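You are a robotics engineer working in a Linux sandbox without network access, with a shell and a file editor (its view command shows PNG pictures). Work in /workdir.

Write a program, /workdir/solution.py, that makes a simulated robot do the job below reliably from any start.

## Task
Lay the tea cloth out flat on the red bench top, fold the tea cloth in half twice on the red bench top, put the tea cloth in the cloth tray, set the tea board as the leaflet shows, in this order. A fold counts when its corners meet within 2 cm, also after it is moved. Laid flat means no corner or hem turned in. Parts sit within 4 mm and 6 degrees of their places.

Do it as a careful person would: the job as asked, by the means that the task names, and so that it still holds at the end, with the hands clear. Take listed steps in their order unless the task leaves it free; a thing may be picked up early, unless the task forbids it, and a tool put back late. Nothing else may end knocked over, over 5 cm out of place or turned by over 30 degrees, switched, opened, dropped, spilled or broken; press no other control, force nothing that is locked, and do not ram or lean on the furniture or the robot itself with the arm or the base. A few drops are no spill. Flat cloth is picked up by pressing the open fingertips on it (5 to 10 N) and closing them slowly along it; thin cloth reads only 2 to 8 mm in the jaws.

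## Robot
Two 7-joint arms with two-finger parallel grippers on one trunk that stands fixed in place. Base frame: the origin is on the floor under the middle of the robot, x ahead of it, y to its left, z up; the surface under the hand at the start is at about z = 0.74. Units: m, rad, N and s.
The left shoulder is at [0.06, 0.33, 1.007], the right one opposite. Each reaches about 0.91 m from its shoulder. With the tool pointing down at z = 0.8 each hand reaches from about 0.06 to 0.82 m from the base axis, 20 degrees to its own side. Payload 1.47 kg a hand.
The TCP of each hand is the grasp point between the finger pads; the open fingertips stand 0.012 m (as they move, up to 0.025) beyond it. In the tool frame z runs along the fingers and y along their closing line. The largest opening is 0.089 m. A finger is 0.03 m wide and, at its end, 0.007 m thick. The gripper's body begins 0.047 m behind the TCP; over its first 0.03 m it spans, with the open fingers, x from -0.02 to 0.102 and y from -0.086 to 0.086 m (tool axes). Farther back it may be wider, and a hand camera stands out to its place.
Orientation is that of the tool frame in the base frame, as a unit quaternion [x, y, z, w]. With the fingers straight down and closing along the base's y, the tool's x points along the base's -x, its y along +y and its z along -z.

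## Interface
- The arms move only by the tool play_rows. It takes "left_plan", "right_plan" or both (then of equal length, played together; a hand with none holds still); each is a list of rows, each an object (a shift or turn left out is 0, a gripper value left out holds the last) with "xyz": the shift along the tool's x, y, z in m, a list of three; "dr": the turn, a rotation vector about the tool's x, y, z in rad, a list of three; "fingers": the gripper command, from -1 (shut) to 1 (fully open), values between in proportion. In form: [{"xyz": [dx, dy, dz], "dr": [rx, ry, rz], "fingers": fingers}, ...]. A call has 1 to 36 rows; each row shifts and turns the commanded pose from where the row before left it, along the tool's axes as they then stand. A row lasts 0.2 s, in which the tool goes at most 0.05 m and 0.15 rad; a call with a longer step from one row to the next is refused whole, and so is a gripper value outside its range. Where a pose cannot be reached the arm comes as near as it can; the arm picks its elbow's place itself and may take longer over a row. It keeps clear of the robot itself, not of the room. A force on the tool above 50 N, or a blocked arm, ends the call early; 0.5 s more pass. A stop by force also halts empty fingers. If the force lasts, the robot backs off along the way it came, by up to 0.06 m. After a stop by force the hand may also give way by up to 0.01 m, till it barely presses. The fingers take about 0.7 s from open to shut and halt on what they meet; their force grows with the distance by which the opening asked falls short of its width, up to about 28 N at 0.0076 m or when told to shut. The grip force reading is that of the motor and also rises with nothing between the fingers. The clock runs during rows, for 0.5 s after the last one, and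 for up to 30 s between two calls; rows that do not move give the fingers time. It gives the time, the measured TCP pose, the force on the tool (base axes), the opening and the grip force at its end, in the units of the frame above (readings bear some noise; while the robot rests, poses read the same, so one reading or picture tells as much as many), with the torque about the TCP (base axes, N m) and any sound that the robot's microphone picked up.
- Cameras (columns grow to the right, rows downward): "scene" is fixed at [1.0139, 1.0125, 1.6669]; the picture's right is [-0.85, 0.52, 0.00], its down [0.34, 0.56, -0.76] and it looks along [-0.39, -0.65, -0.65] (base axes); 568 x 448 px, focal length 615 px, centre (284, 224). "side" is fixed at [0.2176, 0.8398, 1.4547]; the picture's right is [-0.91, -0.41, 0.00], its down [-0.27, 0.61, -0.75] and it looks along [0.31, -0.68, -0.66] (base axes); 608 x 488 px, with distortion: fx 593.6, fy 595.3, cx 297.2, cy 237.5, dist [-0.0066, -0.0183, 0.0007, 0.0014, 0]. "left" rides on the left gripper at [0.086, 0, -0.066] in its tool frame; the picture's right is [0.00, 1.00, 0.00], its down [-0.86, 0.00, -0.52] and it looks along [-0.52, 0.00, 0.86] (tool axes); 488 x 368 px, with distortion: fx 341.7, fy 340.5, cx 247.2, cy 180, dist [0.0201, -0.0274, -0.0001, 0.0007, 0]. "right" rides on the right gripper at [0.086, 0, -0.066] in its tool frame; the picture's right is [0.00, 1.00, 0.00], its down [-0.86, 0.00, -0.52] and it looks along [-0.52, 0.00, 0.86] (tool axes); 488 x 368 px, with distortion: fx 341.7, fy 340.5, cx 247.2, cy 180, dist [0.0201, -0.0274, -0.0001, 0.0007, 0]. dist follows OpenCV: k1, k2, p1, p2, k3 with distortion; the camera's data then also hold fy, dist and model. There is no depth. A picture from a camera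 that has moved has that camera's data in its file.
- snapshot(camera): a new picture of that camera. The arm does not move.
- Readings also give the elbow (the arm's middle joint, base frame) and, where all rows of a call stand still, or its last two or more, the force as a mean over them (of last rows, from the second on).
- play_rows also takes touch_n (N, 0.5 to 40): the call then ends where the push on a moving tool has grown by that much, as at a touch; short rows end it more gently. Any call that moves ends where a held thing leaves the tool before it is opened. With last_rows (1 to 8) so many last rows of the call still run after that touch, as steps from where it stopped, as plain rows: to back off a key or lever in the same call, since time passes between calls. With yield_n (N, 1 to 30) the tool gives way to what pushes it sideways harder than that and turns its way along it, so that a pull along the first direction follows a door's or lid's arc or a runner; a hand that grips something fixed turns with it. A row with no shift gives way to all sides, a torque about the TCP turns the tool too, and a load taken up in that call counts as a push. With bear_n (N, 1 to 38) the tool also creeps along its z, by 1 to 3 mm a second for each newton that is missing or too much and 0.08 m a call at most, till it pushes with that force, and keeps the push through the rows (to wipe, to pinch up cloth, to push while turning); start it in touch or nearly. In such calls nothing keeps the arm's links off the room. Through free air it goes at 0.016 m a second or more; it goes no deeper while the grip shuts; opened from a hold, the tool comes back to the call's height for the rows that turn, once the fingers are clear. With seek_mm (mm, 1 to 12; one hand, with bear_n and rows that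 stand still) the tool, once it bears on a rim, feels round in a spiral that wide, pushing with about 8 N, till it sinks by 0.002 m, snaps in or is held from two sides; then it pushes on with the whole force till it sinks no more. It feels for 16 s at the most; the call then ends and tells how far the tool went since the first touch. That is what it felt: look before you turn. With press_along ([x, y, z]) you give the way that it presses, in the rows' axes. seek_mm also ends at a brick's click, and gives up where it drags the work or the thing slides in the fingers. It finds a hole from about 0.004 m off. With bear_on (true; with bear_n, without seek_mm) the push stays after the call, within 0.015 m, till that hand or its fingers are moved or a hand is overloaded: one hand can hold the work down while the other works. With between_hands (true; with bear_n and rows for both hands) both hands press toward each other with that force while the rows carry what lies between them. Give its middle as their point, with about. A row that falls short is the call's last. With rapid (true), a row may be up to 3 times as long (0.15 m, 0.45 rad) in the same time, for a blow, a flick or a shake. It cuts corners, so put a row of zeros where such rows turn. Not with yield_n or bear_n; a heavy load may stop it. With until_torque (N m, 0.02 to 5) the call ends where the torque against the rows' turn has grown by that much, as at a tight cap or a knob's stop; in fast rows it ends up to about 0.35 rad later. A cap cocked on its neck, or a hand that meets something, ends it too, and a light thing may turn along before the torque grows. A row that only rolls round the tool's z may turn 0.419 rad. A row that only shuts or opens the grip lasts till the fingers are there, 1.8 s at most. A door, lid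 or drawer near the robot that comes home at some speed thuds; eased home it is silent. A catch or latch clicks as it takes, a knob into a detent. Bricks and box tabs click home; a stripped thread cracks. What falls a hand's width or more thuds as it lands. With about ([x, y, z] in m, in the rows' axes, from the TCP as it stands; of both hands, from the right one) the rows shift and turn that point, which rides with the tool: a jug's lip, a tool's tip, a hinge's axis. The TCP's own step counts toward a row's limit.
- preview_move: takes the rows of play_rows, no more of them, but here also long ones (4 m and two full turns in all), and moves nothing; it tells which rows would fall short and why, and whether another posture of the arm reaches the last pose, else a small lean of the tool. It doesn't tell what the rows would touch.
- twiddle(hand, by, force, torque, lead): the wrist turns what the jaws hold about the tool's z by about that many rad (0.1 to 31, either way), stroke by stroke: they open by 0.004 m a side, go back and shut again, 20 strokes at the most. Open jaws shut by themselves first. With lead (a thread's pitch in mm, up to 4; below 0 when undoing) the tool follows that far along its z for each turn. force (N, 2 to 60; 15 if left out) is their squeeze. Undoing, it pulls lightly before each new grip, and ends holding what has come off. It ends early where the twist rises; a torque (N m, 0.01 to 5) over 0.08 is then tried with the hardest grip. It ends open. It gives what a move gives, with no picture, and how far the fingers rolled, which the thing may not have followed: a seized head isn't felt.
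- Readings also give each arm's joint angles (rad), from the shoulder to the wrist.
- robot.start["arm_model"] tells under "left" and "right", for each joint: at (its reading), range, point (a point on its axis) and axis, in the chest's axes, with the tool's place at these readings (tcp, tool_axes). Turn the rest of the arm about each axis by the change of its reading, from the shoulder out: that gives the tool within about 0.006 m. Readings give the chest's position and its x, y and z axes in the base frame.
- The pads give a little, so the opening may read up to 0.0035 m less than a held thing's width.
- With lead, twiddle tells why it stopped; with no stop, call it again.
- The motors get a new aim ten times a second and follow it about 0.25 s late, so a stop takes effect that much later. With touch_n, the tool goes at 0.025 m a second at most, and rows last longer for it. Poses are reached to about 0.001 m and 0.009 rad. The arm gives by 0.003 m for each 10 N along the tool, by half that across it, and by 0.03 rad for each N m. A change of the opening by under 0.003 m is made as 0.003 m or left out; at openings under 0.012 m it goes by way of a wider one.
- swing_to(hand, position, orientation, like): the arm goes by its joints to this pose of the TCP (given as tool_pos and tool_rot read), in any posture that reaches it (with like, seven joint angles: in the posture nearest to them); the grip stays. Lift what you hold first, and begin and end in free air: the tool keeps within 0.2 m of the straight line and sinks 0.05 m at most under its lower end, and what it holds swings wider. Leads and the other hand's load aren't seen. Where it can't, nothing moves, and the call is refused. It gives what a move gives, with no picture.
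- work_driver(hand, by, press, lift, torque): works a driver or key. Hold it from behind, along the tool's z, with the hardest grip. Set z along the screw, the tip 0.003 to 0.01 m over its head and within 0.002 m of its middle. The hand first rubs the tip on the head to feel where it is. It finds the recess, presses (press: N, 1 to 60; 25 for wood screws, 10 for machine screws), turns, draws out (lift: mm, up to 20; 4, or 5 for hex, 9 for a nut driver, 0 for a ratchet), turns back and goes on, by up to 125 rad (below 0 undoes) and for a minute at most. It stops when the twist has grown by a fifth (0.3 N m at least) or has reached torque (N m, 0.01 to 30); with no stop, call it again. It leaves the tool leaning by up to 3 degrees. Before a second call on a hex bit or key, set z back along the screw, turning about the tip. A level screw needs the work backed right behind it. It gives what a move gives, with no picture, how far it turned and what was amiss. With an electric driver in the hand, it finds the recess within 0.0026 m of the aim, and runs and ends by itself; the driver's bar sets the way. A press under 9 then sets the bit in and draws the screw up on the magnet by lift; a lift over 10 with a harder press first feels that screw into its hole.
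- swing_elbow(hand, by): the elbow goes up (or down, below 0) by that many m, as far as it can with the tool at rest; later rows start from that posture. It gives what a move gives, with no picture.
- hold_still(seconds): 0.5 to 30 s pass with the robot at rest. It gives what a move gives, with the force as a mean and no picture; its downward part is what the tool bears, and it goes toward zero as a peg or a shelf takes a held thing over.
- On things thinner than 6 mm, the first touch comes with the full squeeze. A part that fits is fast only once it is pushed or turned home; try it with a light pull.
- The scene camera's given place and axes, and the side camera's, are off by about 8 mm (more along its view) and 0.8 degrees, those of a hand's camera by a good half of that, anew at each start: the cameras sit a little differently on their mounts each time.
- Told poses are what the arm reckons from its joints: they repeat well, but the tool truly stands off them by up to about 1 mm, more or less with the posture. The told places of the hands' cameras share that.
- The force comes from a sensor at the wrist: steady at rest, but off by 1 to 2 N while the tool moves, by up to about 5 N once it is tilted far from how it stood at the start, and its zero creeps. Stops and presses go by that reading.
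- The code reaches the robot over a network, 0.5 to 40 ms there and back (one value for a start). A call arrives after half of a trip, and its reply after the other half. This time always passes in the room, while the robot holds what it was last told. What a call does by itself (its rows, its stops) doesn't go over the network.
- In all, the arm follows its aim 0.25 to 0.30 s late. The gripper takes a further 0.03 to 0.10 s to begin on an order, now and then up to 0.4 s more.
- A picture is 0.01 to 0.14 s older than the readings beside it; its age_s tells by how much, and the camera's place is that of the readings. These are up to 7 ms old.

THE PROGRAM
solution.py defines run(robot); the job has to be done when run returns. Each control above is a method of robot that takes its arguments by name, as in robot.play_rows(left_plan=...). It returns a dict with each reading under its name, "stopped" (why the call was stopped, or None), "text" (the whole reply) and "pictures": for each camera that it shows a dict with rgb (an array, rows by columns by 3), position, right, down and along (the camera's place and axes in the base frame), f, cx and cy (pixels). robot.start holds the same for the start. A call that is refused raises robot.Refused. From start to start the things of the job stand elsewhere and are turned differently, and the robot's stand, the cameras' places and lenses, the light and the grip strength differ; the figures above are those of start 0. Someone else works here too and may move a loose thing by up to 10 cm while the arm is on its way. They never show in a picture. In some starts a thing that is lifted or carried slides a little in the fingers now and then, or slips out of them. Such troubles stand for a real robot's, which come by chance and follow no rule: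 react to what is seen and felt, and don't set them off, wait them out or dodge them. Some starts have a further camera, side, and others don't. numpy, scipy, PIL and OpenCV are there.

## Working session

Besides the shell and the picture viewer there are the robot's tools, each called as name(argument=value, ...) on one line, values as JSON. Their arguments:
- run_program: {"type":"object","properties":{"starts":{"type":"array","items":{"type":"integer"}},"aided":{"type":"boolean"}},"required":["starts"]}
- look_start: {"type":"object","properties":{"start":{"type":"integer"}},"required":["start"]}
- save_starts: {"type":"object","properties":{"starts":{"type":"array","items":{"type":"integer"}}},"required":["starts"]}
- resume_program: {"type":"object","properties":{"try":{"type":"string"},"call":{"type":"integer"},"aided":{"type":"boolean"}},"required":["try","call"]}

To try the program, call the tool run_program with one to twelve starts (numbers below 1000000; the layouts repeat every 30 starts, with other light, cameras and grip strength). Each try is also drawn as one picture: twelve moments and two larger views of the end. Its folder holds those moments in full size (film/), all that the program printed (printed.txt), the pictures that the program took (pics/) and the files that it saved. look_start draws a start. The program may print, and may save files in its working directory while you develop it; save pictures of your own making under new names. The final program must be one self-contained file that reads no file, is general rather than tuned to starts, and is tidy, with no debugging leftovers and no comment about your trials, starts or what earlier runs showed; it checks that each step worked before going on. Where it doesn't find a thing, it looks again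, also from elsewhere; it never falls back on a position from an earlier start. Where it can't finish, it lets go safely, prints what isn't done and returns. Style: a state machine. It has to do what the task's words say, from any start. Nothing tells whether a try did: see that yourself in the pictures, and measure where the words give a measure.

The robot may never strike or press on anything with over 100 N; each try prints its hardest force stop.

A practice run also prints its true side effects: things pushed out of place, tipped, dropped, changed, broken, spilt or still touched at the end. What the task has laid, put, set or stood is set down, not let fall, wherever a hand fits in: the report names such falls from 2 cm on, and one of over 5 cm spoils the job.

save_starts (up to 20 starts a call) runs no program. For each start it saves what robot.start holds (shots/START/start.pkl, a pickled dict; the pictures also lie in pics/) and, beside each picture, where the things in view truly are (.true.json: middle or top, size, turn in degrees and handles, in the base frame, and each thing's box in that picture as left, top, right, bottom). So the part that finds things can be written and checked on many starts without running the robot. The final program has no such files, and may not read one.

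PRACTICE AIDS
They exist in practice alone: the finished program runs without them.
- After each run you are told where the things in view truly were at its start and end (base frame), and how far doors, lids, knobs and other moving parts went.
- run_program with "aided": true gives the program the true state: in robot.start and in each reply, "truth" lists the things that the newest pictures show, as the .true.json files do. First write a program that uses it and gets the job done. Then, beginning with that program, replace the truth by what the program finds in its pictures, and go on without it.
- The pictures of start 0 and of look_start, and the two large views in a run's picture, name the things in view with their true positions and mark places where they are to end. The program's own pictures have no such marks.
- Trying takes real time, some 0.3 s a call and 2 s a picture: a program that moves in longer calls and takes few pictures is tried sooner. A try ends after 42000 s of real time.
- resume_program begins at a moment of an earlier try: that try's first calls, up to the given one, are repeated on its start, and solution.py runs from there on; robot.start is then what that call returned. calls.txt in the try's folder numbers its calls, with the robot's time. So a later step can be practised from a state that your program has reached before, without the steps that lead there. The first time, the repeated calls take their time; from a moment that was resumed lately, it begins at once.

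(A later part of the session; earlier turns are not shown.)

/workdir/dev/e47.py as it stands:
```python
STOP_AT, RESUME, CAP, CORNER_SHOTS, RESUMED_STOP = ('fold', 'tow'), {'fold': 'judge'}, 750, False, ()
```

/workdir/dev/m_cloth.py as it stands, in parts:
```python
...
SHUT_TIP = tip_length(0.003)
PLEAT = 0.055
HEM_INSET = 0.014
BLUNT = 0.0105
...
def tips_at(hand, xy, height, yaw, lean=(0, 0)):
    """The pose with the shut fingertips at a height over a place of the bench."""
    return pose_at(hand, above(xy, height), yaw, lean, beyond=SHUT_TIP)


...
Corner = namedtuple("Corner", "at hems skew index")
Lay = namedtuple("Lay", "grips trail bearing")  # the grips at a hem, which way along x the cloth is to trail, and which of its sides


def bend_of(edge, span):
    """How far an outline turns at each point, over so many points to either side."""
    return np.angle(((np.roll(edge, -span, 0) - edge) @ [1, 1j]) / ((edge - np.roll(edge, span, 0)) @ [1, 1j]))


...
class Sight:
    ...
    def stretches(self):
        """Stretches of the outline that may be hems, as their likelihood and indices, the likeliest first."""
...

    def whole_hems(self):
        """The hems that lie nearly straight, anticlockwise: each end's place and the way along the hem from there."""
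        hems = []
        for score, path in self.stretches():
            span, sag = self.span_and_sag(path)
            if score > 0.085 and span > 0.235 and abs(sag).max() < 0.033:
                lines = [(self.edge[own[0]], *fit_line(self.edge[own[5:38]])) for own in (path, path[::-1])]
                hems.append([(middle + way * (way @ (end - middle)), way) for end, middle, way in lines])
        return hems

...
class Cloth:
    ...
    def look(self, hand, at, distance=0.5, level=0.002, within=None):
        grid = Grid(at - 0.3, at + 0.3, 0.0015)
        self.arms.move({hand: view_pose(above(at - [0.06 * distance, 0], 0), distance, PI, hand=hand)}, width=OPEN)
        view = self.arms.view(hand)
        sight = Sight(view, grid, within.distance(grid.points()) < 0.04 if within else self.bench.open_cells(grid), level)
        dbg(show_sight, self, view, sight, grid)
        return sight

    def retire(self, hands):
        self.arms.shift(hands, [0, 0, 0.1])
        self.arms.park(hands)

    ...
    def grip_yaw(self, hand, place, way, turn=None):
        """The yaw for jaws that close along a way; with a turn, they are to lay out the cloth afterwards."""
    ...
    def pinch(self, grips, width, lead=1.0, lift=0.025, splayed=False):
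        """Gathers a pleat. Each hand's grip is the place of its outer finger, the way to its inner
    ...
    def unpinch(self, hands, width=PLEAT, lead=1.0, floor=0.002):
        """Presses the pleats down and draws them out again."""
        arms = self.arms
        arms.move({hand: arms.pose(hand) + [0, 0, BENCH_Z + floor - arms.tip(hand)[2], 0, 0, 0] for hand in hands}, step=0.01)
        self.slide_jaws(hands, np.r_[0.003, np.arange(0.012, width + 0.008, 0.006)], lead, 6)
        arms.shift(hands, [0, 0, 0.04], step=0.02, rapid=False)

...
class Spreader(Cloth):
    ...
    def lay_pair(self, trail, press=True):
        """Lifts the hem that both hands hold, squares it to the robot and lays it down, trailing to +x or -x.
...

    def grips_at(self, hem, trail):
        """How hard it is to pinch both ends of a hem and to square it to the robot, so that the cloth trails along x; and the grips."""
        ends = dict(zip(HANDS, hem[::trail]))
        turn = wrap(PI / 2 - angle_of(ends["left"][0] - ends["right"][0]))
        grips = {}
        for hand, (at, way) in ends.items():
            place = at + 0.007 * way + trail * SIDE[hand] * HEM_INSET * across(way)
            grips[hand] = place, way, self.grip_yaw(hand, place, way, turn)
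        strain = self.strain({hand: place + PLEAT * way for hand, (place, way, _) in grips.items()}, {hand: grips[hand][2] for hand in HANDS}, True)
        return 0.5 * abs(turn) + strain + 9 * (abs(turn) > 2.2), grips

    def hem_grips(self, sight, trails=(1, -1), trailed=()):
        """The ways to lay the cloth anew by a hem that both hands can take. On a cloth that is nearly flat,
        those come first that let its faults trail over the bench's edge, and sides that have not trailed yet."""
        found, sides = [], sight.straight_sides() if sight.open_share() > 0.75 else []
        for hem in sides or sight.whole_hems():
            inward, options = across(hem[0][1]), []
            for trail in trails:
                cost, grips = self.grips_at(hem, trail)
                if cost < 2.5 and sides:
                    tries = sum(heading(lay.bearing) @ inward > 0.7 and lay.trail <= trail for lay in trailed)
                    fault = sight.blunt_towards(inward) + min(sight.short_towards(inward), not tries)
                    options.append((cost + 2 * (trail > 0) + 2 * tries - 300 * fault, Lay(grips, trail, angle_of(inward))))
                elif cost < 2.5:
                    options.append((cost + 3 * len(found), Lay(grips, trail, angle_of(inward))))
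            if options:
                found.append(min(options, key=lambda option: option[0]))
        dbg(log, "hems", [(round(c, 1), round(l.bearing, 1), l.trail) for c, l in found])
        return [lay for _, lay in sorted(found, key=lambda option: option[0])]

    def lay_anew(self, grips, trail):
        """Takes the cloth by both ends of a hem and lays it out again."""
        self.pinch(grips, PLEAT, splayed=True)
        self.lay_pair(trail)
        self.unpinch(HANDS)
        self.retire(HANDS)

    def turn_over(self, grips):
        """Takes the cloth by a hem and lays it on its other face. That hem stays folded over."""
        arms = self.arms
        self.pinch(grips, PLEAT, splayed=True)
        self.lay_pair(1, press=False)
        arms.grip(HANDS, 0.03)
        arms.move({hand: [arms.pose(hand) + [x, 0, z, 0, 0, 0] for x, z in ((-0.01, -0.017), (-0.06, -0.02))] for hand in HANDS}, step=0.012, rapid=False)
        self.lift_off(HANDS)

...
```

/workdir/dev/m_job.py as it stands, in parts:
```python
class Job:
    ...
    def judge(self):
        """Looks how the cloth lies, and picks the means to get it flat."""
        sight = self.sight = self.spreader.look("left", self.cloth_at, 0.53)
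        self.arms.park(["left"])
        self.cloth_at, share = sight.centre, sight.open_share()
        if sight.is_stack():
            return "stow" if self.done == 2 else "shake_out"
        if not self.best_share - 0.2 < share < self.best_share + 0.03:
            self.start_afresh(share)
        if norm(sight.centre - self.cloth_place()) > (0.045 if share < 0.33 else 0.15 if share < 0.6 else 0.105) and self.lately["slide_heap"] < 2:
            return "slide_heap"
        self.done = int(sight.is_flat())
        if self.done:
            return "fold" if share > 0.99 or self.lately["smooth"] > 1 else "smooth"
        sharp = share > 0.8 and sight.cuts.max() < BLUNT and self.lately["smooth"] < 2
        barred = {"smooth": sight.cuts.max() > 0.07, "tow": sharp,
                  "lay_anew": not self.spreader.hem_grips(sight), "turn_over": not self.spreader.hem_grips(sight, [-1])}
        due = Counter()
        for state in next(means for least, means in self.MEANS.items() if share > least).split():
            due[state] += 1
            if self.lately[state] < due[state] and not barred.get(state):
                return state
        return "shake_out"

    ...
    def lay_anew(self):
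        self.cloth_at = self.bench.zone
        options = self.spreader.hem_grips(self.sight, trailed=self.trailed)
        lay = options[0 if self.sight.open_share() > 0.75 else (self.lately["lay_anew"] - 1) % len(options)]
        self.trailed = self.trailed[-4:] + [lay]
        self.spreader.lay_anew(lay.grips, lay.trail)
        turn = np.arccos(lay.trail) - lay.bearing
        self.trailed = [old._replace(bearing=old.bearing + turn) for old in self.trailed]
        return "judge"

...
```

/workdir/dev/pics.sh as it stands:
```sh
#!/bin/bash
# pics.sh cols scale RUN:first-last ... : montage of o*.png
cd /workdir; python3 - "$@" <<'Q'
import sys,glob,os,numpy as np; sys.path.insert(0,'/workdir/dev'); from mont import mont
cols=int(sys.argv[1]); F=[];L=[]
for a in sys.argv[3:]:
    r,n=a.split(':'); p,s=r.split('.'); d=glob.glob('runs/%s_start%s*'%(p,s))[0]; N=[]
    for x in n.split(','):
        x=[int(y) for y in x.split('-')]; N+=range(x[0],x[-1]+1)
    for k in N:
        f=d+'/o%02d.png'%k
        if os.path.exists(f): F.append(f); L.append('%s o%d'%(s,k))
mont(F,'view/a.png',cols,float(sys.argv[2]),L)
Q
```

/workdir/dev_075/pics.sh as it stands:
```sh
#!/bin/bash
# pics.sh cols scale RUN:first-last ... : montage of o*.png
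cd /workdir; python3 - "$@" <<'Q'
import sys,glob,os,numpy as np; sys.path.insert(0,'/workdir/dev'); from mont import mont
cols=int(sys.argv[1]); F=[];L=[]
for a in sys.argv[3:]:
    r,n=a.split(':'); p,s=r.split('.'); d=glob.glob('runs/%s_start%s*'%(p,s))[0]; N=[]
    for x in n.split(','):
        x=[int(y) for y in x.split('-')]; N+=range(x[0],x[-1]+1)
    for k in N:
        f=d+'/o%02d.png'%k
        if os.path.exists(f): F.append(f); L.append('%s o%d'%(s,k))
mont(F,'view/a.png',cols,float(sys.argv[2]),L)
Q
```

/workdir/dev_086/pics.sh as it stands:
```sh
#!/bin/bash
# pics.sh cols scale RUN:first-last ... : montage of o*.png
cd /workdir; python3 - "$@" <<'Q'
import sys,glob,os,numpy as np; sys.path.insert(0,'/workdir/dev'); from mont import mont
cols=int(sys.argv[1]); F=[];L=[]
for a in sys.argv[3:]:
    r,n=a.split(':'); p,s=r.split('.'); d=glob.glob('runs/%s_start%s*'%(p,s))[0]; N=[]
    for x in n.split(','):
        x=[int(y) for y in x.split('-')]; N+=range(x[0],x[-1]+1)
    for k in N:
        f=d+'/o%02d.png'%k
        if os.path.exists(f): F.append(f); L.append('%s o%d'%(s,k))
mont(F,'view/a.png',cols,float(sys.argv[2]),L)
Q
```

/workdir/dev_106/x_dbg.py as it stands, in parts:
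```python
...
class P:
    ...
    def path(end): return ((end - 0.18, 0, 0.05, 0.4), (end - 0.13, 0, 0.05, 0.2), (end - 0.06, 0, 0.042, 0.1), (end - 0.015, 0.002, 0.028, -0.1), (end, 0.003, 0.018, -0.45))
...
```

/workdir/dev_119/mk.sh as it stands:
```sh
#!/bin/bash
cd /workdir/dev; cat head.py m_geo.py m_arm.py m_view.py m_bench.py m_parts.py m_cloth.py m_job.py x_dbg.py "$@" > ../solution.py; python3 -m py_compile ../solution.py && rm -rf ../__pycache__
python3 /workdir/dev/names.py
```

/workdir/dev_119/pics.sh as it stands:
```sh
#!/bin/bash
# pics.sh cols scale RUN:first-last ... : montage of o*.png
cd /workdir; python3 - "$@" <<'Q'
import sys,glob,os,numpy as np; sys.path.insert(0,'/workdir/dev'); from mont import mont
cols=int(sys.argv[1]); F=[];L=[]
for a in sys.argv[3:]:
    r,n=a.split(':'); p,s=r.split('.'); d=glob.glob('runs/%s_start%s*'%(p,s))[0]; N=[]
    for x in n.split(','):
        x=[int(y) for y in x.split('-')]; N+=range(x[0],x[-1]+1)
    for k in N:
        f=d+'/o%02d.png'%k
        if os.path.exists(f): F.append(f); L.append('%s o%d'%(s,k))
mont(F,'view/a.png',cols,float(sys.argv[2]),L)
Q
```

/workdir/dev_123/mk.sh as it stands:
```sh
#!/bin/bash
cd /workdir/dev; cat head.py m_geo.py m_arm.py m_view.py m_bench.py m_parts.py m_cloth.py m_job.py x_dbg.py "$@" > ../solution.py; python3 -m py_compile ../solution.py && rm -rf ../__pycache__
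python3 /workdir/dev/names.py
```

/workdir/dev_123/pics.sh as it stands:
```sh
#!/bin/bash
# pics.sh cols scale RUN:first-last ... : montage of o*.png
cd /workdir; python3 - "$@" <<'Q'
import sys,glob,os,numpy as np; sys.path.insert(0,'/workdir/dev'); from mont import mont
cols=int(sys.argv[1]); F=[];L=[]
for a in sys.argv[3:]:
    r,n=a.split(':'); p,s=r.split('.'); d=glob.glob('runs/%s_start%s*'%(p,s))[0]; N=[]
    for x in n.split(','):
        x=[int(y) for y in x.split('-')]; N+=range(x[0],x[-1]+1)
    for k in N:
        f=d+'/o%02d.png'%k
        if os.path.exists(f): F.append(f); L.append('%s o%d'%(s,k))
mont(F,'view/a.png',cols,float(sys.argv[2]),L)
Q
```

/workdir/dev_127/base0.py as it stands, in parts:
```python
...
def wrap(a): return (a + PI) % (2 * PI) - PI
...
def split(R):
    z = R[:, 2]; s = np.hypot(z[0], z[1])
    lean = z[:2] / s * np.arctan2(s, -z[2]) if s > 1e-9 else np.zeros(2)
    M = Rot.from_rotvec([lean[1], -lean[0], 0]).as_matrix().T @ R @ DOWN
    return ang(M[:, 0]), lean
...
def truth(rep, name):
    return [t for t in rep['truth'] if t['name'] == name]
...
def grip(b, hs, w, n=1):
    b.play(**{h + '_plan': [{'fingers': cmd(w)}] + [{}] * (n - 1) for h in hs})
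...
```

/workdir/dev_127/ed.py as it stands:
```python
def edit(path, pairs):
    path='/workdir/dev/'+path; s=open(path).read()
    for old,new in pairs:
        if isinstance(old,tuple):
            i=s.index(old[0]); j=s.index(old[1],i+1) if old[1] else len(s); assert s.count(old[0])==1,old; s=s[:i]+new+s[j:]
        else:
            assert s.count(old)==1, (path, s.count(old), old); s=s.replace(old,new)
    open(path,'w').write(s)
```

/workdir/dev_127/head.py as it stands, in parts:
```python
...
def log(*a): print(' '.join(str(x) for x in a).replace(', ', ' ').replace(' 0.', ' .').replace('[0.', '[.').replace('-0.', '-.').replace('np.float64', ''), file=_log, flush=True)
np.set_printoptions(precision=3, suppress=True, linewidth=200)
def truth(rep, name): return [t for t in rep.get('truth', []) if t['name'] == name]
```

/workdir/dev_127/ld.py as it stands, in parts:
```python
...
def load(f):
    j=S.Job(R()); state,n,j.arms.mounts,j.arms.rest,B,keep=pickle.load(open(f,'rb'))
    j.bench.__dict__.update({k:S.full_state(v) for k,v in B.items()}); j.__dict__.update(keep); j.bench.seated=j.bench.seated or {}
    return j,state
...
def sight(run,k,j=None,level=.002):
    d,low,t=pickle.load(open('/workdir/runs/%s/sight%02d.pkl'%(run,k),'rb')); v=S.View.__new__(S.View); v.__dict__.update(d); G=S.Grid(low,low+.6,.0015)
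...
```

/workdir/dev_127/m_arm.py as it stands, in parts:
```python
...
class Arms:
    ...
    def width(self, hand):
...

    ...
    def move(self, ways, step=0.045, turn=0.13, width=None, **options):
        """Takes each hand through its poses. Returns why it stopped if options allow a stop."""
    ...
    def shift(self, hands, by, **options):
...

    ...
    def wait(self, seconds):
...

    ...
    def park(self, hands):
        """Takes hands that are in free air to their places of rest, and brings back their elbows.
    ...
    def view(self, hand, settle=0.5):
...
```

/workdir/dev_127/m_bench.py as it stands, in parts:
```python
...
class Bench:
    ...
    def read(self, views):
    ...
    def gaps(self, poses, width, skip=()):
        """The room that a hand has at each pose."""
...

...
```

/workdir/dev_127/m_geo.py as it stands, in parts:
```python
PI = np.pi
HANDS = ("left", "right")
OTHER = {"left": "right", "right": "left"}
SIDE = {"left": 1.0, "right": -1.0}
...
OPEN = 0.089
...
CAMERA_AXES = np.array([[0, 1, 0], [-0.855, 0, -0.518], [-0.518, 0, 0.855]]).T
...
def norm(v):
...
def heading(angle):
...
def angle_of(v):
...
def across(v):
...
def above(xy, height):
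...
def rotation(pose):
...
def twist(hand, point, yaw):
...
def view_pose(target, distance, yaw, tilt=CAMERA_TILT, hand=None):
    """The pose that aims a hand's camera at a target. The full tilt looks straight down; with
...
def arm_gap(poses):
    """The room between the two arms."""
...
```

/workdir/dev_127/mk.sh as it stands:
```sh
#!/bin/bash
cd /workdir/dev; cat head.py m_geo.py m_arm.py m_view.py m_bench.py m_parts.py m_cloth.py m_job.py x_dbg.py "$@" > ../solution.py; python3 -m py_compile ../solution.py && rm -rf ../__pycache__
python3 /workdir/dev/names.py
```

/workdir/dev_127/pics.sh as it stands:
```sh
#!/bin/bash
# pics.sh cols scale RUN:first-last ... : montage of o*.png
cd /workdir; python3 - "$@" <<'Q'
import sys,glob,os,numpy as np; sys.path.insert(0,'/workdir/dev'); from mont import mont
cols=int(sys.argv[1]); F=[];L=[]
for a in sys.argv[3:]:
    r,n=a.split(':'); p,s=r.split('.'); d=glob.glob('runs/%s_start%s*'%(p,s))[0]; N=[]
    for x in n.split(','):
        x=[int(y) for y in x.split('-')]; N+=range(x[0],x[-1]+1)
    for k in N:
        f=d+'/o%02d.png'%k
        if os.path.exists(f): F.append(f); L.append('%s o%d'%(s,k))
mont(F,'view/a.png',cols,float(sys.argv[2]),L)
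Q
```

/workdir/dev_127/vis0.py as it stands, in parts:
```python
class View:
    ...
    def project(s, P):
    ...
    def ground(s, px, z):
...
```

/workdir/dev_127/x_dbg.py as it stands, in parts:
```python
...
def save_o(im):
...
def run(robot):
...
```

View /workdir/view/a.png

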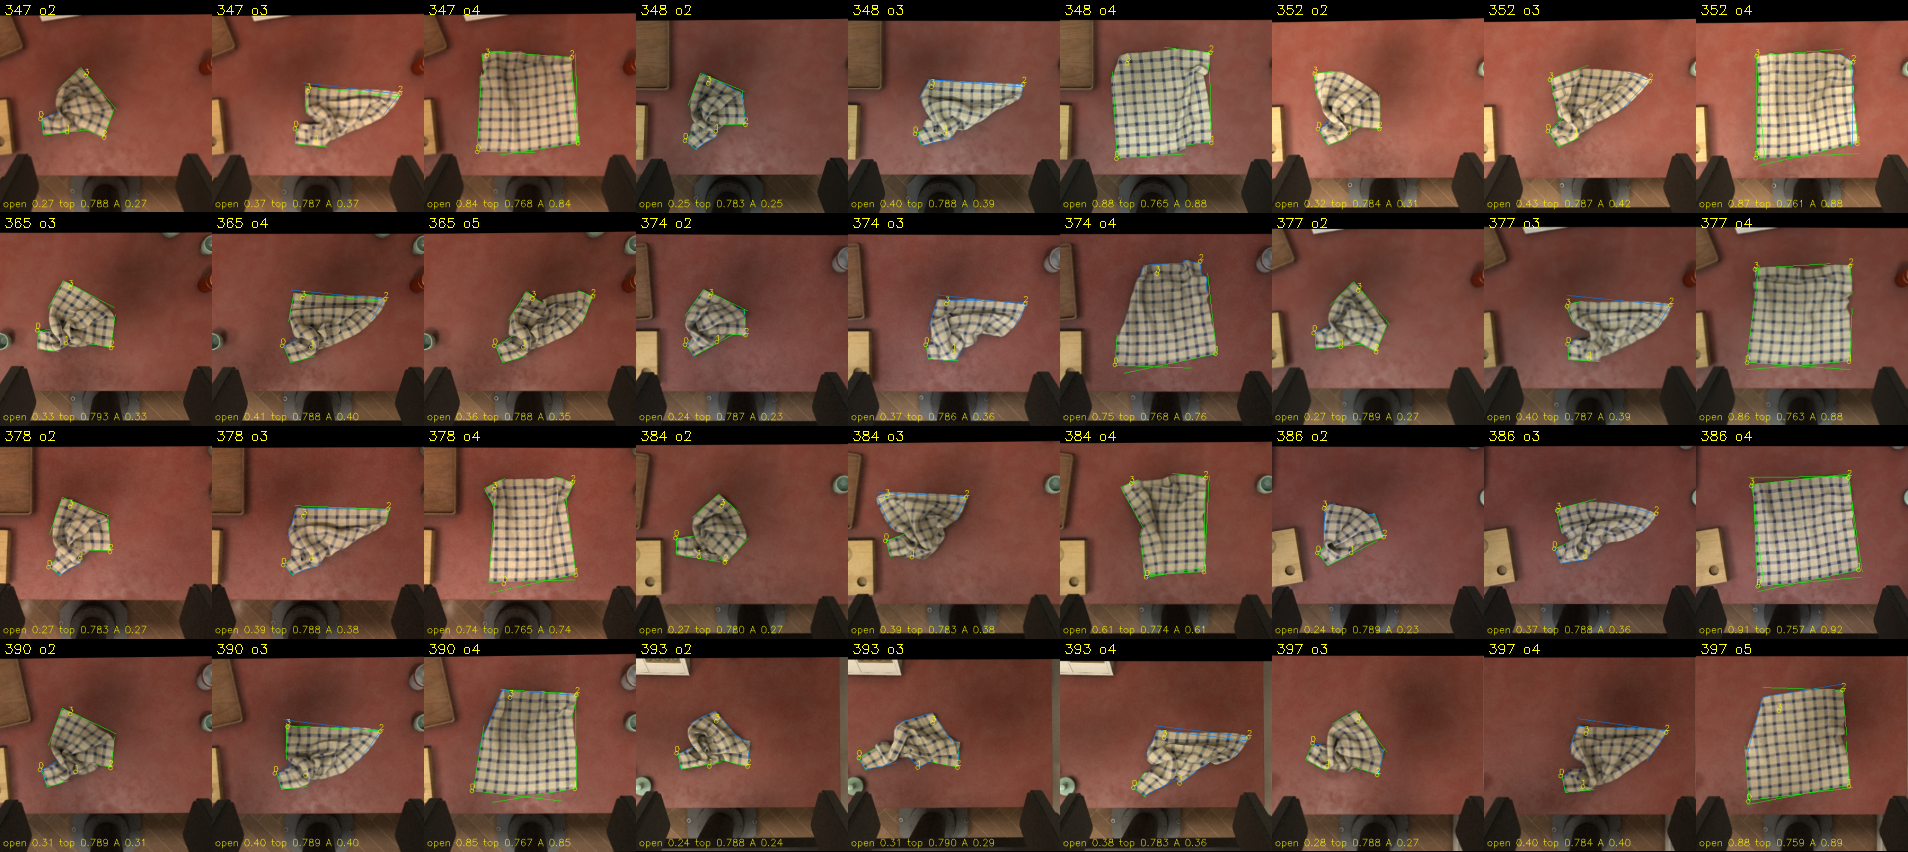

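```bash
cd /workdir; cat dev/e45.py; cat dev/head.py | tail -22; sed -n 12,20p dev/m_geo.py; sed -n 95,153p dev/m_geo.py; grep "^>" runs/128_start374/log.txt | tail -7; grep "^>" runs/128_start378/log.txt | tail -4; grep -B6 -A1 TROUBLE runs/128_start397/log.txt | cut -c1-200
```

```text
STOP_AT, RESUME, CAP, CORNER_SHOTS, RESUMED_STOP = (), {}, 600, False, ()
def hang_state(a, tag):
    a.wait(1.0); a.shot = a.robot.snapshot(camera='scene'); t = truth(a.shot, 'tea cloth')[0]; C = np.array(t['own_corners'])
    log(tag, 'drop', np.round(1000 * (a.tip('left')[2] - C[:, 2])), 'x', np.round(1000 * (C[:, 0] - a.tip('left')[0])), a.width('left'), a.width('right'), a.last['time'])
    p = a.shot['pictures']['scene']; d = C.mean(0) - p['position']; u = int(p['cx'] + p['f'] * (d @ p['right']) / (d @ p['along'])); v = int(p['cy'] + p['f'] * (d @ p['down']) / (d @ p['along']))
    save_o(cv2.resize(np.ascontiguousarray(p['rgb'][max(v - 100, 0):v + 100, max(u - 100, 0):u + 100, ::-1]), (400, 400), interpolation=cv2.INTER_CUBIC))
def on_resume(job):
    a, sp, z = job.arms, job.spreader, job.bench.zone
    s = sp.look('left', job.cloth_at, 0.53); a.park(['left'])
    lay = min(sp.hem_grips(s, [1]), key=lambda l: abs(l.bearing))
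    sp.pinch(lay.grips, PLEAT, splayed=True)
    span = norm(a.tip('left') - a.tip('right')) - 0.005
    a.move({h: [tips_at(h, a.tip(h), 0.08, a.pose(h)[3]), tips_at(h, z + [0, SIDE[h] * span / 2], 0.34, a.pose(h)[3], [0, -0.2 * SIDE[h]])] for h in HANDS}, step=0.035)
    hang_state(a, 'hung')
    for pattern in ([.03, -.06, .06, -.06, .06, -.06, .03], [.05, -.1, .1, -.1, .1, -.1, .05], [.07, -.07, -.07, .07, .07, -.07, -.07, .07], [.07, -.14, .14, -.14, .14, -.14, .07]):
        t0 = a.last['time']; r = a.nudge({h: [np.array([x, 0, 0]) for x in pattern] for h in HANDS}, rapid=True)
        log(r, a.last['time'] - t0); hang_state(a, str(pattern[:3]))
    raise SystemExit
import numpy as np, cv2, json, pickle, os, sys
from collections import Counter, namedtuple
from contextlib import contextmanager, suppress
from itertools import chain, permutations, product
from scipy import ndimage, optimize, spatial
from scipy.spatial.transform import Rotation as Rot
START = int(os.getcwd().split('start')[-1].split('_')[0]) if 'start' in os.getcwd() else 0
_log = open('log.txt', 'a') if 'runs' in os.getcwd() else sys.stdout
def log(*a): print(' '.join(str(x) for x in a).replace(', ', ' ').replace(' 0.', ' .').replace('[0.', '[.').replace('-0.', '-.').replace('np.float64', ''), file=_log, flush=True)
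np.set_printoptions(precision=3, suppress=True, linewidth=200)
def truth(rep, name): return [t for t in rep.get('truth', []) if t['name'] == name]
HAND_BALLS = np.array([  # x, y, z in the tool frame and radius
    [0, 0, 0.005, 0.022], [0, 0.03, -0.055, 0.04], [0, -0.03, -0.055, 0.04], [0, 0, -0.11, 0.058],
    [-0.03, 0, -0.11, 0.035], [0.088, 0, -0.072, 0.03], [0, 0, -0.18, 0.05], [0, 0, -0.25, 0.06]])


class Trouble(Exception):
    """A step did not come out as it should."""


def reach(hand, xy):
    return norm(np.asarray(xy)[..., :2] - SHOULDER[hand][:2])


def pose_at(hand, point, yaw, lean=(0, 0), beyond=0.0):
    """The pose with the spot `beyond` the TCP at a point, leaning outward if the reach needs it."""
    point = np.asarray(point, float)
    outward = unit(point[:2] - SHOULDER[hand][:2])
    for extra in np.arange(0, 0.9, 0.01):
        pose = np.r_[point, yaw, np.add(lean, extra * outward)]
        pose[:3] -= beyond * rotation(pose)[:, 2]
        if wrist_distance(hand, pose) < 0.636:
            break
    return pose


def view_pose(target, distance, yaw, tilt=CAMERA_TILT, hand=None):
    """The pose that aims a hand's camera at a target. The full tilt looks straight down; with
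    the hand named, it looks as much aslant as keeps the wrist in reach and away from the shoulder."""
    outward = unit(target[:2] - SHOULDER[hand][:2]) if hand else 0
    for extra in sorted(np.arange(-0.6, 0.9, 0.02), key=abs):
        pose = np.r_[0, 0, 0, yaw, extra * outward - tilt * heading(yaw)]
        pose[:3] = target - rotation(pose) @ (CAMERA_AT + distance * CAMERA_AXES[:, 2])
        if not hand or wrist_distance(hand, pose) < 0.63 and norm(flange_of(hand, pose)[:2]) > 0.28:
            break
    return pose


def hand_shape(width):
    """Balls that cover the hand at an opening: x, y, z in the tool frame and radius."""
    finger = [(x, y, z, radius) for x in (-0.01, 0, 0.01)
              for y, z, radius in ((0.0035, tip_length(width) - 0.004, 0.005), (0.005, 0.003, 0.006), (0.009, -0.018, 0.009))]
    finger += [(0, 0.018, -0.042, 0.017), (0, 0.02, -0.065, 0.022)]
    return np.array([(x, side * (width / 2 + y), z, radius) for x, y, z, radius in finger for side in (-1, 1)]
                    + [(0, 0, -0.085, 0.038), (0.05, 0, -0.073, 0.025), (0.085, 0, -0.073, 0.026), (0, 0, -0.13, 0.06), (0, 0, -0.2, 0.06)])


def placed(poses, shape):
    return np.array([pose[:3] + shape[:, :3] @ rotation(pose).T for pose in poses])


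def arm_balls(hand, pose, elbow=None):
    """The centres and radii of balls that cover an arm. An elbow that isn't given points upward."""
    R, shoulder = rotation(pose), SHOULDER[hand]
    centres = pose[:3] + HAND_BALLS[:, :3] @ R.T
    inward = unit(shoulder - centres[-1])
    wrist = centres[-1] + 0.076 * unit(inward - R[:, 2] * (inward @ R[:, 2]))
    if elbow is None:
        way, length = unit(wrist - shoulder), norm(wrist - shoulder)
        along = np.clip((UPPER_ARM ** 2 - FOREARM ** 2 + length ** 2) / (2 * length), -UPPER_ARM, UPPER_ARM)
        elbow = shoulder + along * way + np.sqrt(UPPER_ARM ** 2 - along ** 2) * unit([0, 0, 1] - way * way[2])
    links = np.vstack([np.linspace(wrist, elbow, 7), np.linspace(elbow, shoulder, 5)[1:]])
    return np.vstack([centres, links]), np.r_[HAND_BALLS[:, 3], np.full(len(links), 0.062)]


def arm_gap(poses):
    """The room between the two arms."""
    (a, ra), (b, rb) = (arm_balls(hand, poses[hand]) for hand in HANDS)
    return (norm(a[:, None] - b[None]) - ra[:, None] - rb[None]).min()
> slide_heap call 163 t 249.4 wall 218
> judge call 171 t 268.9 wall 256
> draw_hem call 175 t 277.0 wall 262
> judge call 187 t 306.8 wall 305
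> lay_anew call 191 t 315.5 wall 310
> judge call 207 t 355.3 wall 401
> tow call 211 t 364.6 wall 407
> judge call 227 t 373.0 wall 346
> lay_anew call 231 t 383.2 wall 352
> judge call 249 t 427.4 wall 438
> tow call 253 t 437.5 wall 444
   carry 33 top .062 w .058 lean 0 gap .010 [.517 .4   .87  3.294] [.52  .52  .798 3.533]
   hover [ .6 -.8]
> clear call 104 t 162.9 wall 126
relay cup left [ .625 -.006] [.42 .5 ]
   carry 39 top .061 w .0428 lean 0 gap .010 [.437 .384 .852 3.127] [.42  .5   .781 3.383]
   CARRY FAILED .0416 [ .436  .476  .82  -2.953  .027 -.036] 186.7
TROUBLE a move was stopped: stopped in row 8 (left hand): the force on the tool passed its limit at 56 N (the readings are from after the stop); the commanded pose is now the measured one [.435 .475 .
> survey call 120 t 194.6 wall 151
```

```bash
cd /workdir/dev; cat > e48.py <<'E'
STOP_AT, RESUME, CAP, CORNER_SHOTS, RESUMED_STOP = (), {}, 600, False, ()
def hang_state(a, tag, hand='left'):
    v = a.view(OTHER[hand]); t = truth(a.shot, 'tea cloth')[0]; C = np.array(t['own_corners'])
    log(tag, 'c3-tip', np.round(1000 * (C[3] - a.tip(hand))), 'z', C[3, 2], a.width(hand), a.last['time'])
    im = v.rgb[..., ::-1].copy(); cv2.circle(im, tuple(v.project(C[3]).astype(int).tolist()), 2, (0, 255, 255), -1); save_o(im[:, 44:444])
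def on_resume(job):
    a, sp, z = job.arms, job.spreader, job.bench.zone
    s = sp.look('left', job.cloth_at, 0.53); a.park(['left'])
    at, way = s.whole_hems()[0][1]
    place = at + 0.045 * way - HEM_INSET * across(way)
    yaw = sp.grip_yaw('left', place, way)
    sp.pinch({'left': (place, way, yaw)}, 0.045)
    tip = a.tip('left')
    a.move({'right': view_pose(above(tip[:2] + [0, 0.03], 0.05), 0.33, -0.8, -0.45, 'right')}, width=OPEN)
    hang_state(a, 'pinched')
    for h in (0.06, 0.13):
        a.move({'left': tips_at('left', tip, h, yaw)}, step=0.02); hang_state(a, 'up %.2f' % h)
    a.wait(20); hang_state(a, 'waited')
    for d, h in ((0.01, 0.07), (0.03, 0.04), (0.07, 0.015)):
        a.move({'left': tips_at('left', tip[:2] + d * way, h, yaw)}, step=0.02); hang_state(a, 'down %.2f' % h)
    sp.unpinch(['left'], 0.045, -1); a.park(['right']); sp.retire(['left'])
    sp.look('left', job.cloth_at, 0.53)
    raise SystemExit
E
./mk.sh e48.py; python3 - <<'E'
import sys; sys.path.insert(0,'/workdir/dev')
from ld import *
j,_=load('/workdir/runs/128_start374/state315.5.pkl'); s=sight('128_start374',3,j); at,way=s.whole_hems()[0][1]; place=at+.045*way-.014*S.across(way); yaw=j.spreader.grip_yaw('left',place,way); print(at,way,place,yaw)
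tip=place+.05*way
for y in (-0.8,-0.5,-1.1):
  p=S.view_pose(S.above(tip+[0,.03],.05),.33,y,-.45,'right'); print(p, S.rotation(p)@S.CAMERA_AXES[:,2], S.twist('right',p,p[3]), [S.arm_gap({'left':S.tips_at('left',tip+d*way,h,yaw),'right':p}) for d,h in((0,.13),(.07,.015))], j.bench.gaps([p],.089))
E
```

```text
clock 03:40:24
[0.534 0.042] [ 0.003 -1.   ] [ 0.52  -0.003] -3.138501684767681
[ 0.401  0.099  0.948 -0.8    0.314 -0.323] [ 0.584 -0.601 -0.545] 1.4424373412460882 [np.float64(-0.08509429616031024), np.float64(-0.09317349440601246)] [0.193]
[ 0.371  0.059  0.948 -0.5    0.395 -0.216] [ 0.736 -0.402 -0.545] 1.7446532433519142 [np.float64(-0.07417200051702277), np.float64(-0.09581583452840484)] [0.211]
[ 0.443  0.129  0.948 -1.1    0.204 -0.401] [ 0.38  -0.747 -0.545] 1.1658648406473056 [np.float64(-0.10051749647587703), np.float64(-0.06697087809258515)] [0.188]
```

```bash
cd /workdir/dev; sed -i "s/hand='left'/hand='right'/; s/grip_yaw('left'/grip_yaw('right'/; s/sp.pinch({'left'/sp.pinch({'right'/; s/a.tip('left')/a.tip('right')/; s/{'right': view_pose(above(tip\[:2\] + \[0, 0.03\], 0.05), 0.33, -0.8, -0.45, 'right')}/{'left': view_pose(above(tip[:2] + [0, 0.03], 0.05), 0.3, -2.5, -0.4, 'left')}/; s/{'left': tips_at('left'/{'right': tips_at('right'/; s/sp.unpinch(\['left'\], 0.045, -1); a.park(\['right'\]); sp.retire(\['left'\])/sp.unpinch(['right'], 0.045, -1); a.park(['left']); sp.retire(['right'])/" e48.py; ./mk.sh e48.py; python3 - <<'E'
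import sys; sys.path.insert(0,'/workdir/dev')
from ld import *
j,_=load('/workdir/runs/128_start374/state315.5.pkl'); s=sight('128_start374',3,j); at,way=s.whole_hems()[0][1]; place=at+.045*way-.014*S.across(way); yaw=j.spreader.grip_yaw('right',place,way); print(at,way,place,yaw)
tip=place+.05*way
for y in (-2.5,):
  p=S.view_pose(S.above(tip+[0,.03],.05),.3,y,-.4,'left'); print(p, S.rotation(p)@S.CAMERA_AXES[:,2], S.twist('left',p,p[3]), [S.arm_gap({'right':S.tips_at('right',tip+d*way,h,yaw),'left':p}) for d,h in((0,.13),(.07,.015))], j.bench.gaps([p],.089))
E
```

```text
clock 03:41:36
[0.534 0.042] [ 0.003 -1.   ] [ 0.52  -0.003] -3.138501684767681
[ 0.628  0.062  0.939 -2.5   -0.305 -0.252] [-0.638 -0.494 -0.59 ] 1.0824224855401532 [np.float64(0.049837602968226175), np.float64(0.12830289355918087)] [0.134]
```

resume_program(try="128_start374", call=191, aided=true)

```text
start 374: the program ran to its end; ended at 396 s after 39 calls; force stops 0; side effects: none; picture: runs/129_start374/film.png
truly, at the start (base frame, m): tea cloth middle [0.569, 0.057, 0.759], its own corners [[0.524, 0.139, 0.746], [0.523, 0.045, 0.741], [0.541, -0.043, 0.741], [0.64, 0.071, 0.742]], 22% lying open; red bench top top [0.675, 0.08, 0.74], turned -90.0 degrees; tray top [0.577, 0.357, 0.745], turned -85.0 degrees; tea board middle [0.371, 0.356, 0.751], turned -89.0 degrees; brewing pot middle [0.425, -0.395, 0.771], turned 86.0 degrees; leaf caddy middle [0.507, -0.144, 0.772], turned 62.0 degrees; tasting cup middle [0.363, -0.001, 0.759], turned 176.0 degrees; tasting cup middle [0.504, -0.27, 0.759], turned -63.0 degrees; tasting cup middle [0.403, -0.206, 0.759], turned -165.0 degrees; tasting cup middle [0.58, -0.346, 0.759], turned -46.0 degrees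; tea strainer middle [0.677, -0.164, 0.762], turned 114.0 degrees; pot lid middle [0.378, -0.302, 0.755], turned 66.0 degrees; cloth tray middle [0.577, 0.357, 0.749], turned -85.0 degrees; leaflet middle [0.883, -0.037, 0.873], turned -102.0 degrees
truly, at the end (base frame, m): tea cloth middle [0.46, -0.051, 0.753], its own corners [[0.407, 0.07, 0.745], [0.389, 0.002, 0.741], [0.565, -0.128, 0.741], [0.525, -0.082, 0.747]], 25% lying open; red bench top top [0.675, 0.08, 0.74], turned -90.0 degrees; tray top [0.577, 0.357, 0.745], turned -85.0 degrees; tea board middle [0.371, 0.356, 0.751], turned -89.0 degrees; brewing pot middle [0.425, -0.395, 0.771], turned 86.0 degrees; leaf caddy middle [0.716, -0.339, 0.772], turned 38.0 degrees; tasting cup middle [0.361, 0.561, 0.759], turned -100.0 degrees; tasting cup middle [0.517, -0.438, 0.759], turned -85.0 degrees; tasting cup middle [0.357, -0.478, 0.759], turned 153.0 degrees; tasting cup middle [0.58, -0.346, 0.759], turned -46.0 degrees; tea strainer middle [0.637, -0.278, 0.762], turned 82.0 degrees; pot lid middle [0.336, -0.378, 0.755], turned 51.0 degrees
```

```bash
cd /workdir; cat runs/129*/log.txt | cut -c1-200; dev/pics.sh 5 0.9 129.374:1-10
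```

```text
clock 03:45:59
restored /workdir/runs/128_start374/state315.5.pkl 315.5
  o1 sides [223 147 263 185] area .363 cuts [21 12  2 17] dent 49 true (0.37 array([129  79 245 223]) array([304 135]))
   held | r [ .52  -.048  .76 ] w0.0024 
pinched c3-tip [  4.  26. -18.] z .742 .0024 343.0
up .06 c3-tip [ -2.  14. -58.] z .742 .0024 345.3
up .13 c3-tip [ 10. -11. -99.] z .771 .0024 347.7
waited c3-tip [ 10. -11. -99.] z .771 .0024 369.4
down .07 c3-tip [  .  -7. -68.] z .742 .0024 372.0
down .04 c3-tip [  1.  11. -38.] z .742 .0024 374.6
down .01 c3-tip [  9.  34. -10.] z .745 .0024 376.8
  o9 sides [ 82 226 108 252] area .244 cuts [23 16 20 20] dent 15 true (0.25 array([192  70 219  61]) array([253 160]))
```

View /workdir/view/a.png

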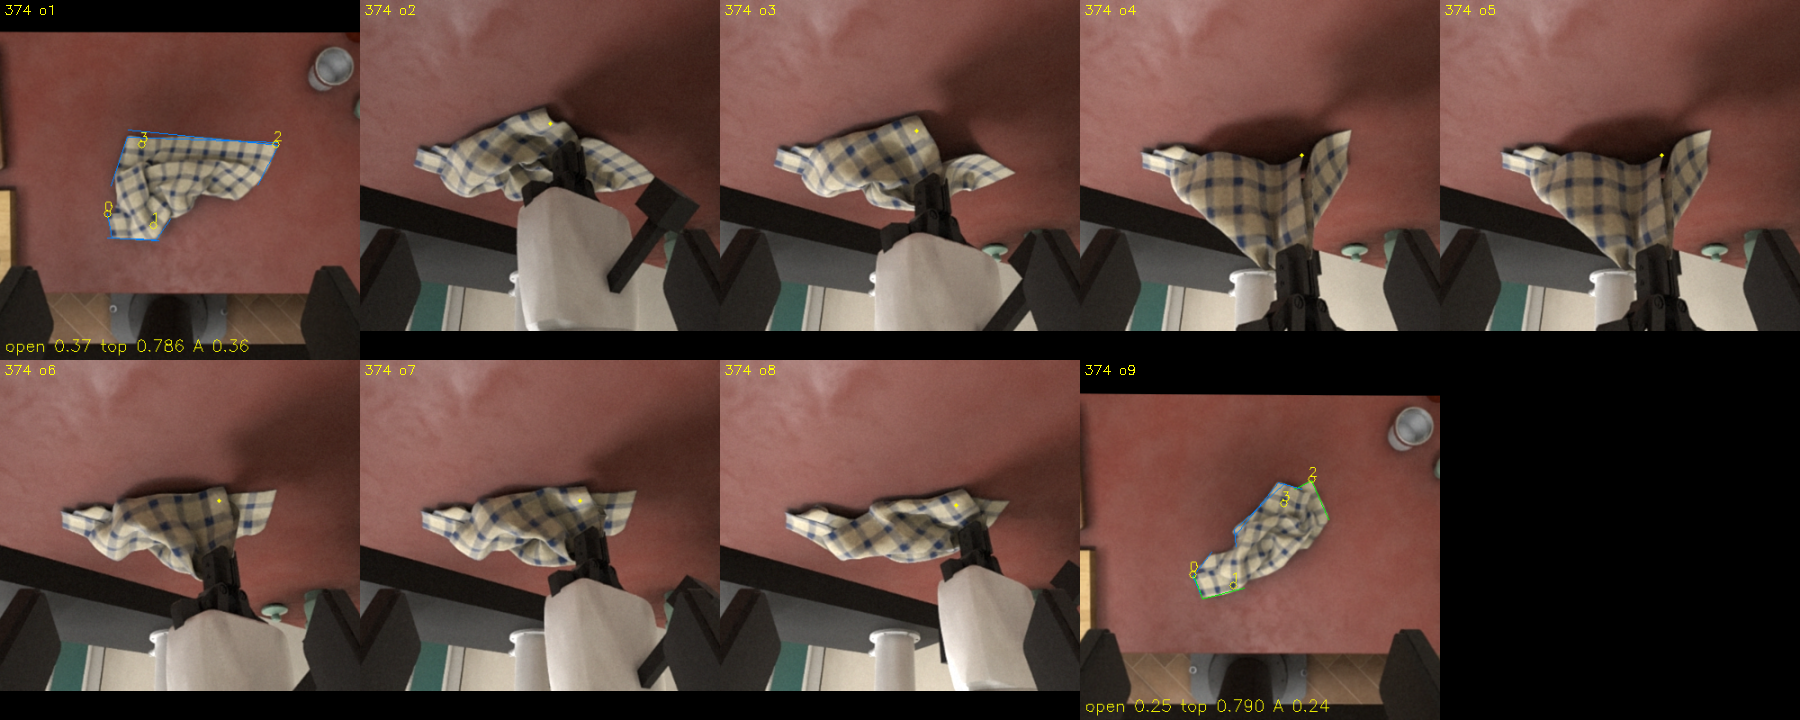

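```bash
cd /workdir/dev; ./mk.sh e47.py; cat > hl.py <<'E'
from heaps import *
rows=[]
for d in sorted(x for p in ('107','12[348]') for x in glob.glob('/workdir/runs/%s_start*'%p)):
    s=open(d+'/log.txt').read(); run=os.path.basename(d)
    if 'restored' in s or '> lay_anew' not in s: continue
    pre,post=s.split('> lay_anew',1); k=int(re.findall(r'o(\d+) sides',pre)[-1]); t=float(re.search(r't (\S+)',post)[1])
    try:
        j,_=load(d+'/state%.1f.pkl'%t); a=sight(run,k,j); b=sight(run,k+1,j)
    except Exception as e: continue
    H=a.whole_hems()
    if not H: continue
    path=next(p for sc,p in a.stretches()); bend=S.bend_of(a.edge,9)
    C=np.array(a.t['own_corners']); P=a.v.ground(a.v.project(C),S.BENCH_Z+.002)[:,:2]
    (p,_),(q,_)=H[0]; ids=[np.argmin(S.norm(P-x)) for x in (p,q)]
    C2=np.array(b.t['own_corners'])
    pk=lambda i: bend[np.arange(i-5,i+6)%len(bend)].max()
    rows.append((round(S.norm(p-q)*1000),len(path)*2,run[:3]+run[-4:],'%d%d'%tuple(ids),[int(1000*S.norm(P[i]-x)) for i,x in zip(ids,(p,q))],'bend %.2f %.2f'%(pk(path[0]),pk(path[-1])),'after',[int(1000*S.norm(b.edge-C2[i,:2]).min()) for i in ids],b.t['lies_open']))
for r in sorted(rows): print(*r)
E
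python3 hl.py
```

```text
clock 03:53:22
240 244 128t374 23 [3, 23] bend 1.52 1.16 after [4, 25] 0.75
241 244 128t397 23 [7, 26] bend 1.58 1.01 after [1, 45] 0.88
245 248 123t347 23 [4, 24] bend 1.52 1.09 after [3, 0] 0.77
246 250 107t334 23 [2, 26] bend 1.34 1.17 after [1, 16] 0.8
248 256 107t338 23 [5, 17] bend 1.51 0.97 after [4, 0] 0.75
249 252 124t397 23 [3, 24] bend 1.53 1.11 after [2, 15] 0.76
249 252 128t393 23 [8, 24] bend 1.55 1.10 after [4, 17] 0.74
249 254 128t384 23 [3, 26] bend 1.40 1.09 after [2, 2] 0.61
250 264 123t367 23 [29, 14] bend 1.17 2.35 after [15, 20] 0.56
251 254 124t377 23 [4, 28] bend 1.56 1.22 after [1, 23] 0.78
251 254 124t393 23 [6, 26] bend 1.57 0.88 after [1, 28] 0.7
251 254 128t378 23 [2, 28] bend 1.46 0.94 after [1, 14] 0.74
253 256 124t390 23 [3, 24] bend 1.57 1.28 after [12, 38] 0.87
254 258 107t336 23 [1, 24] bend 1.29 1.28 after [2, 20] 0.89
254 260 123t361 23 [4, 29] bend 1.42 1.11 after [5, 13] 0.75
255 258 128t365 23 [4, 25] bend 1.42 1.22 after [2, 5] 0.36
256 260 123t348 23 [0, 25] bend 1.28 1.30 after [3, 24] 0.82
257 260 107t344 23 [3, 24] bend 1.46 1.16 after [5, 3] 0.76
258 262 123t365 23 [3, 23] bend 1.39 1.33 after [3, 3] 0.65
259 262 128t348 23 [3, 20] bend 1.52 0.95 after [2, 25] 0.88
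259 264 107t332 23 [4, 27] bend 1.34 1.20 after [4, 10] 0.55
260 264 124t378 23 [4, 25] bend 1.47 1.27 after [1, 15] 0.85
260 264 128t390 23 [6, 1] bend 1.55 1.42 after [1, 19] 0.85
260 270 107t330 30 [28, 7] bend 1.22 1.40 after [3, 2] 0.45
261 266 128t347 23 [4, 13] bend 1.45 1.28 after [2, 6] 0.84
271 274 123t346 23 [4, 14] bend 1.39 0.86 after [4, 7] 0.87
273 276 123t349 01 [3, 1] bend 1.33 1.29 after [2, 1] 0.84
277 286 128t386 23 [4, 3] bend 1.34 1.15 after [0, 2] 0.91
277 288 128t352 23 [11, 4] bend 1.35 1.20 after [2, 2] 0.87
283 296 124t384 30 [49, 3] bend 0.92 1.47 after [15, 0] 0.63
286 290 123t371 23 [6, 2] bend 1.42 1.17 after [11, 7] 0.8
286 292 124t374 30 [27, 7] bend 1.20 1.63 after [1, 3] 0.77
287 290 123t353 23 [4, 3] bend 1.46 1.35 after [4, 3] 0.83
287 292 107t342 23 [5, 3] bend 1.39 1.22 after [6, 2] 0.92
287 292 124t388 23 [2, 4] bend 1.33 1.31 after [5, 5] 0.9
288 292 107t339 23 [7, 2] bend 1.50 1.33 after [2, 2] 0.91
288 292 107t340 23 [3, 5] bend 1.45 1.18 after [3, 2] 0.85
288 292 124t386 23 [6, 2] bend 1.37 1.27 after [2, 1] 0.94
288 292 124t389 23 [1, 5] bend 1.38 1.21 after [3, 4] 0.85
288 294 128t377 23 [5, 9] bend 1.36 1.21 after [1, 1] 0.86
289 294 123t351 23 [5, 3] bend 1.34 1.31 after [3, 2] 0.89
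289 294 124t385 23 [5, 6] bend 1.41 1.31 after [1, 4] 0.91
289 296 123t352 23 [4, 20] bend 1.46 0.84 after [2, 14] 0.95
290 294 107t333 23 [5, 2] bend 1.39 1.36 after [5, 4] 0.83
290 294 107t343 23 [4, 4] bend 1.33 1.25 after [1, 4] 0.95
290 294 107t345 23 [3, 3] bend 1.42 1.25 after [1, 2] 0.94
290 294 123t350 23 [1, 3] bend 1.19 1.42 after [3, 1] 0.92
290 294 124t387 23 [3, 3] bend 1.38 1.35 after [2, 2] 0.89
```

```bash
cd /workdir/dev; cat > /tmp/p.py <<'E'
import sys; sys.path.insert(0,'/workdir/dev')
from ed import edit
edit('m_cloth.py',[
('''Lay = namedtuple("Lay", "grips trail bearing")  # the grips at a hem, which way along x the cloth is to trail, and which of its sides
''','''# The grips at a hem, the hand at whose end it may be rolled under, which way along x the cloth is to trail, and which of its sides.
Lay = namedtuple("Lay", "grips rolled trail bearing")
'''),
("PLEAT = 0.055\n","PLEAT, SMALL_PLEAT = 0.055, 0.04\n"),
("    def whole_hems(self):\n",'''    def sharpness(self, corner):
        return bend_of(self.edge, 9)[np.argsort(norm(self.edge - corner))[:11]].max()

    def whole_hems(self):
'''),
(("    def grips_at(self, hem, trail):","    def hem_grips("),'''    def lay_by(self, sight, hem, trail):
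        """How hard it is to pinch both ends of a hem and to square it to the robot, so that the cloth trails along x; and how.
        A short hem is rolled under at its rounder end; a pinch on the roll would crease it."""
        ends = dict(zip(HANDS, hem[::trail]))
        apart = ends["left"][0] - ends["right"][0]
        turn = wrap(PI / 2 - angle_of(apart))
        rolled = min(HANDS, key=lambda hand: sight.sharpness(ends[hand][0])) if norm(apart) < 0.268 else None
        grips = {}
        for hand, (at, way) in ends.items():
            place = at + (0.033 if hand == rolled else 0.007) * way + trail * SIDE[hand] * HEM_INSET * across(way)
            grips[hand] = place, way, self.grip_yaw(hand, place, way, turn)
        strain = self.strain({hand: place + (SMALL_PLEAT if rolled else PLEAT) * way for hand, (place, way, _) in grips.items()},
                             {hand: grips[hand][2] for hand in HANDS}, True)
        return 0.5 * abs(turn) + strain + 9 * (abs(turn) > 2.2), Lay(grips, rolled, trail, angle_of(across(hem[0][1])))

'''),
("                cost, grips = self.grips_at(hem, trail)\n","                cost, lay = self.lay_by(sight, hem, trail)\n"),
("sum(heading(lay.bearing) @ inward > 0.7 and lay.trail <= trail for lay in trailed)","sum(heading(old.bearing) @ inward > 0.7 and old.trail <= trail for old in trailed)"),
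("(cost + 2 * (trail > 0) + 2 * tries - 300 * fault, Lay(grips, trail, angle_of(inward)))","(cost + 2 * (trail > 0) + 2 * tries + 4 * bool(lay.rolled) - 300 * fault, lay)"),
("(cost + 3 * len(found), Lay(grips, trail, angle_of(inward)))","(cost + 2 * (trail > 0) + 4 * bool(lay.rolled) + len(found), lay)"),
(("    def lay_anew(self, grips, trail):","    def turn_over("),'''    def lay_anew(self, lay):
        """Takes the cloth by both ends of a hem and lays it out again."""
        width = SMALL_PLEAT if lay.rolled else PLEAT
        self.pinch(lay.grips, width, splayed=True)
        self.lay_pair(lay.trail)
        if lay.rolled:
            self.arms.grip([lay.rolled], 0.02)
            self.arms.shift([lay.rolled], [0, 0, 0.04], step=0.02)
        self.unpinch([hand for hand in HANDS if hand != lay.rolled], width)
        self.retire(HANDS)

'''),
])
edit('m_job.py',[
("self.spreader.lay_anew(lay.grips, lay.trail)","self.spreader.lay_anew(lay)"),
('''        due = Counter()
''','''        if self.trailed and self.trailed[-1].rolled and not self.lately["lay_anew"] and not sharp and not barred["lay_anew"]:
            return "lay_anew"
        due = Counter()
'''),
])
E
python3 /tmp/p.py; echo "STOP_AT, RESUME, CAP, CORNER_SHOTS, RESUMED_STOP = ('fold',), {'lay_anew': 'judge'}, 230, False, ('fold', 'tow')" > e49.py; ./mk.sh e49.py
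```

```text
(no output)
```

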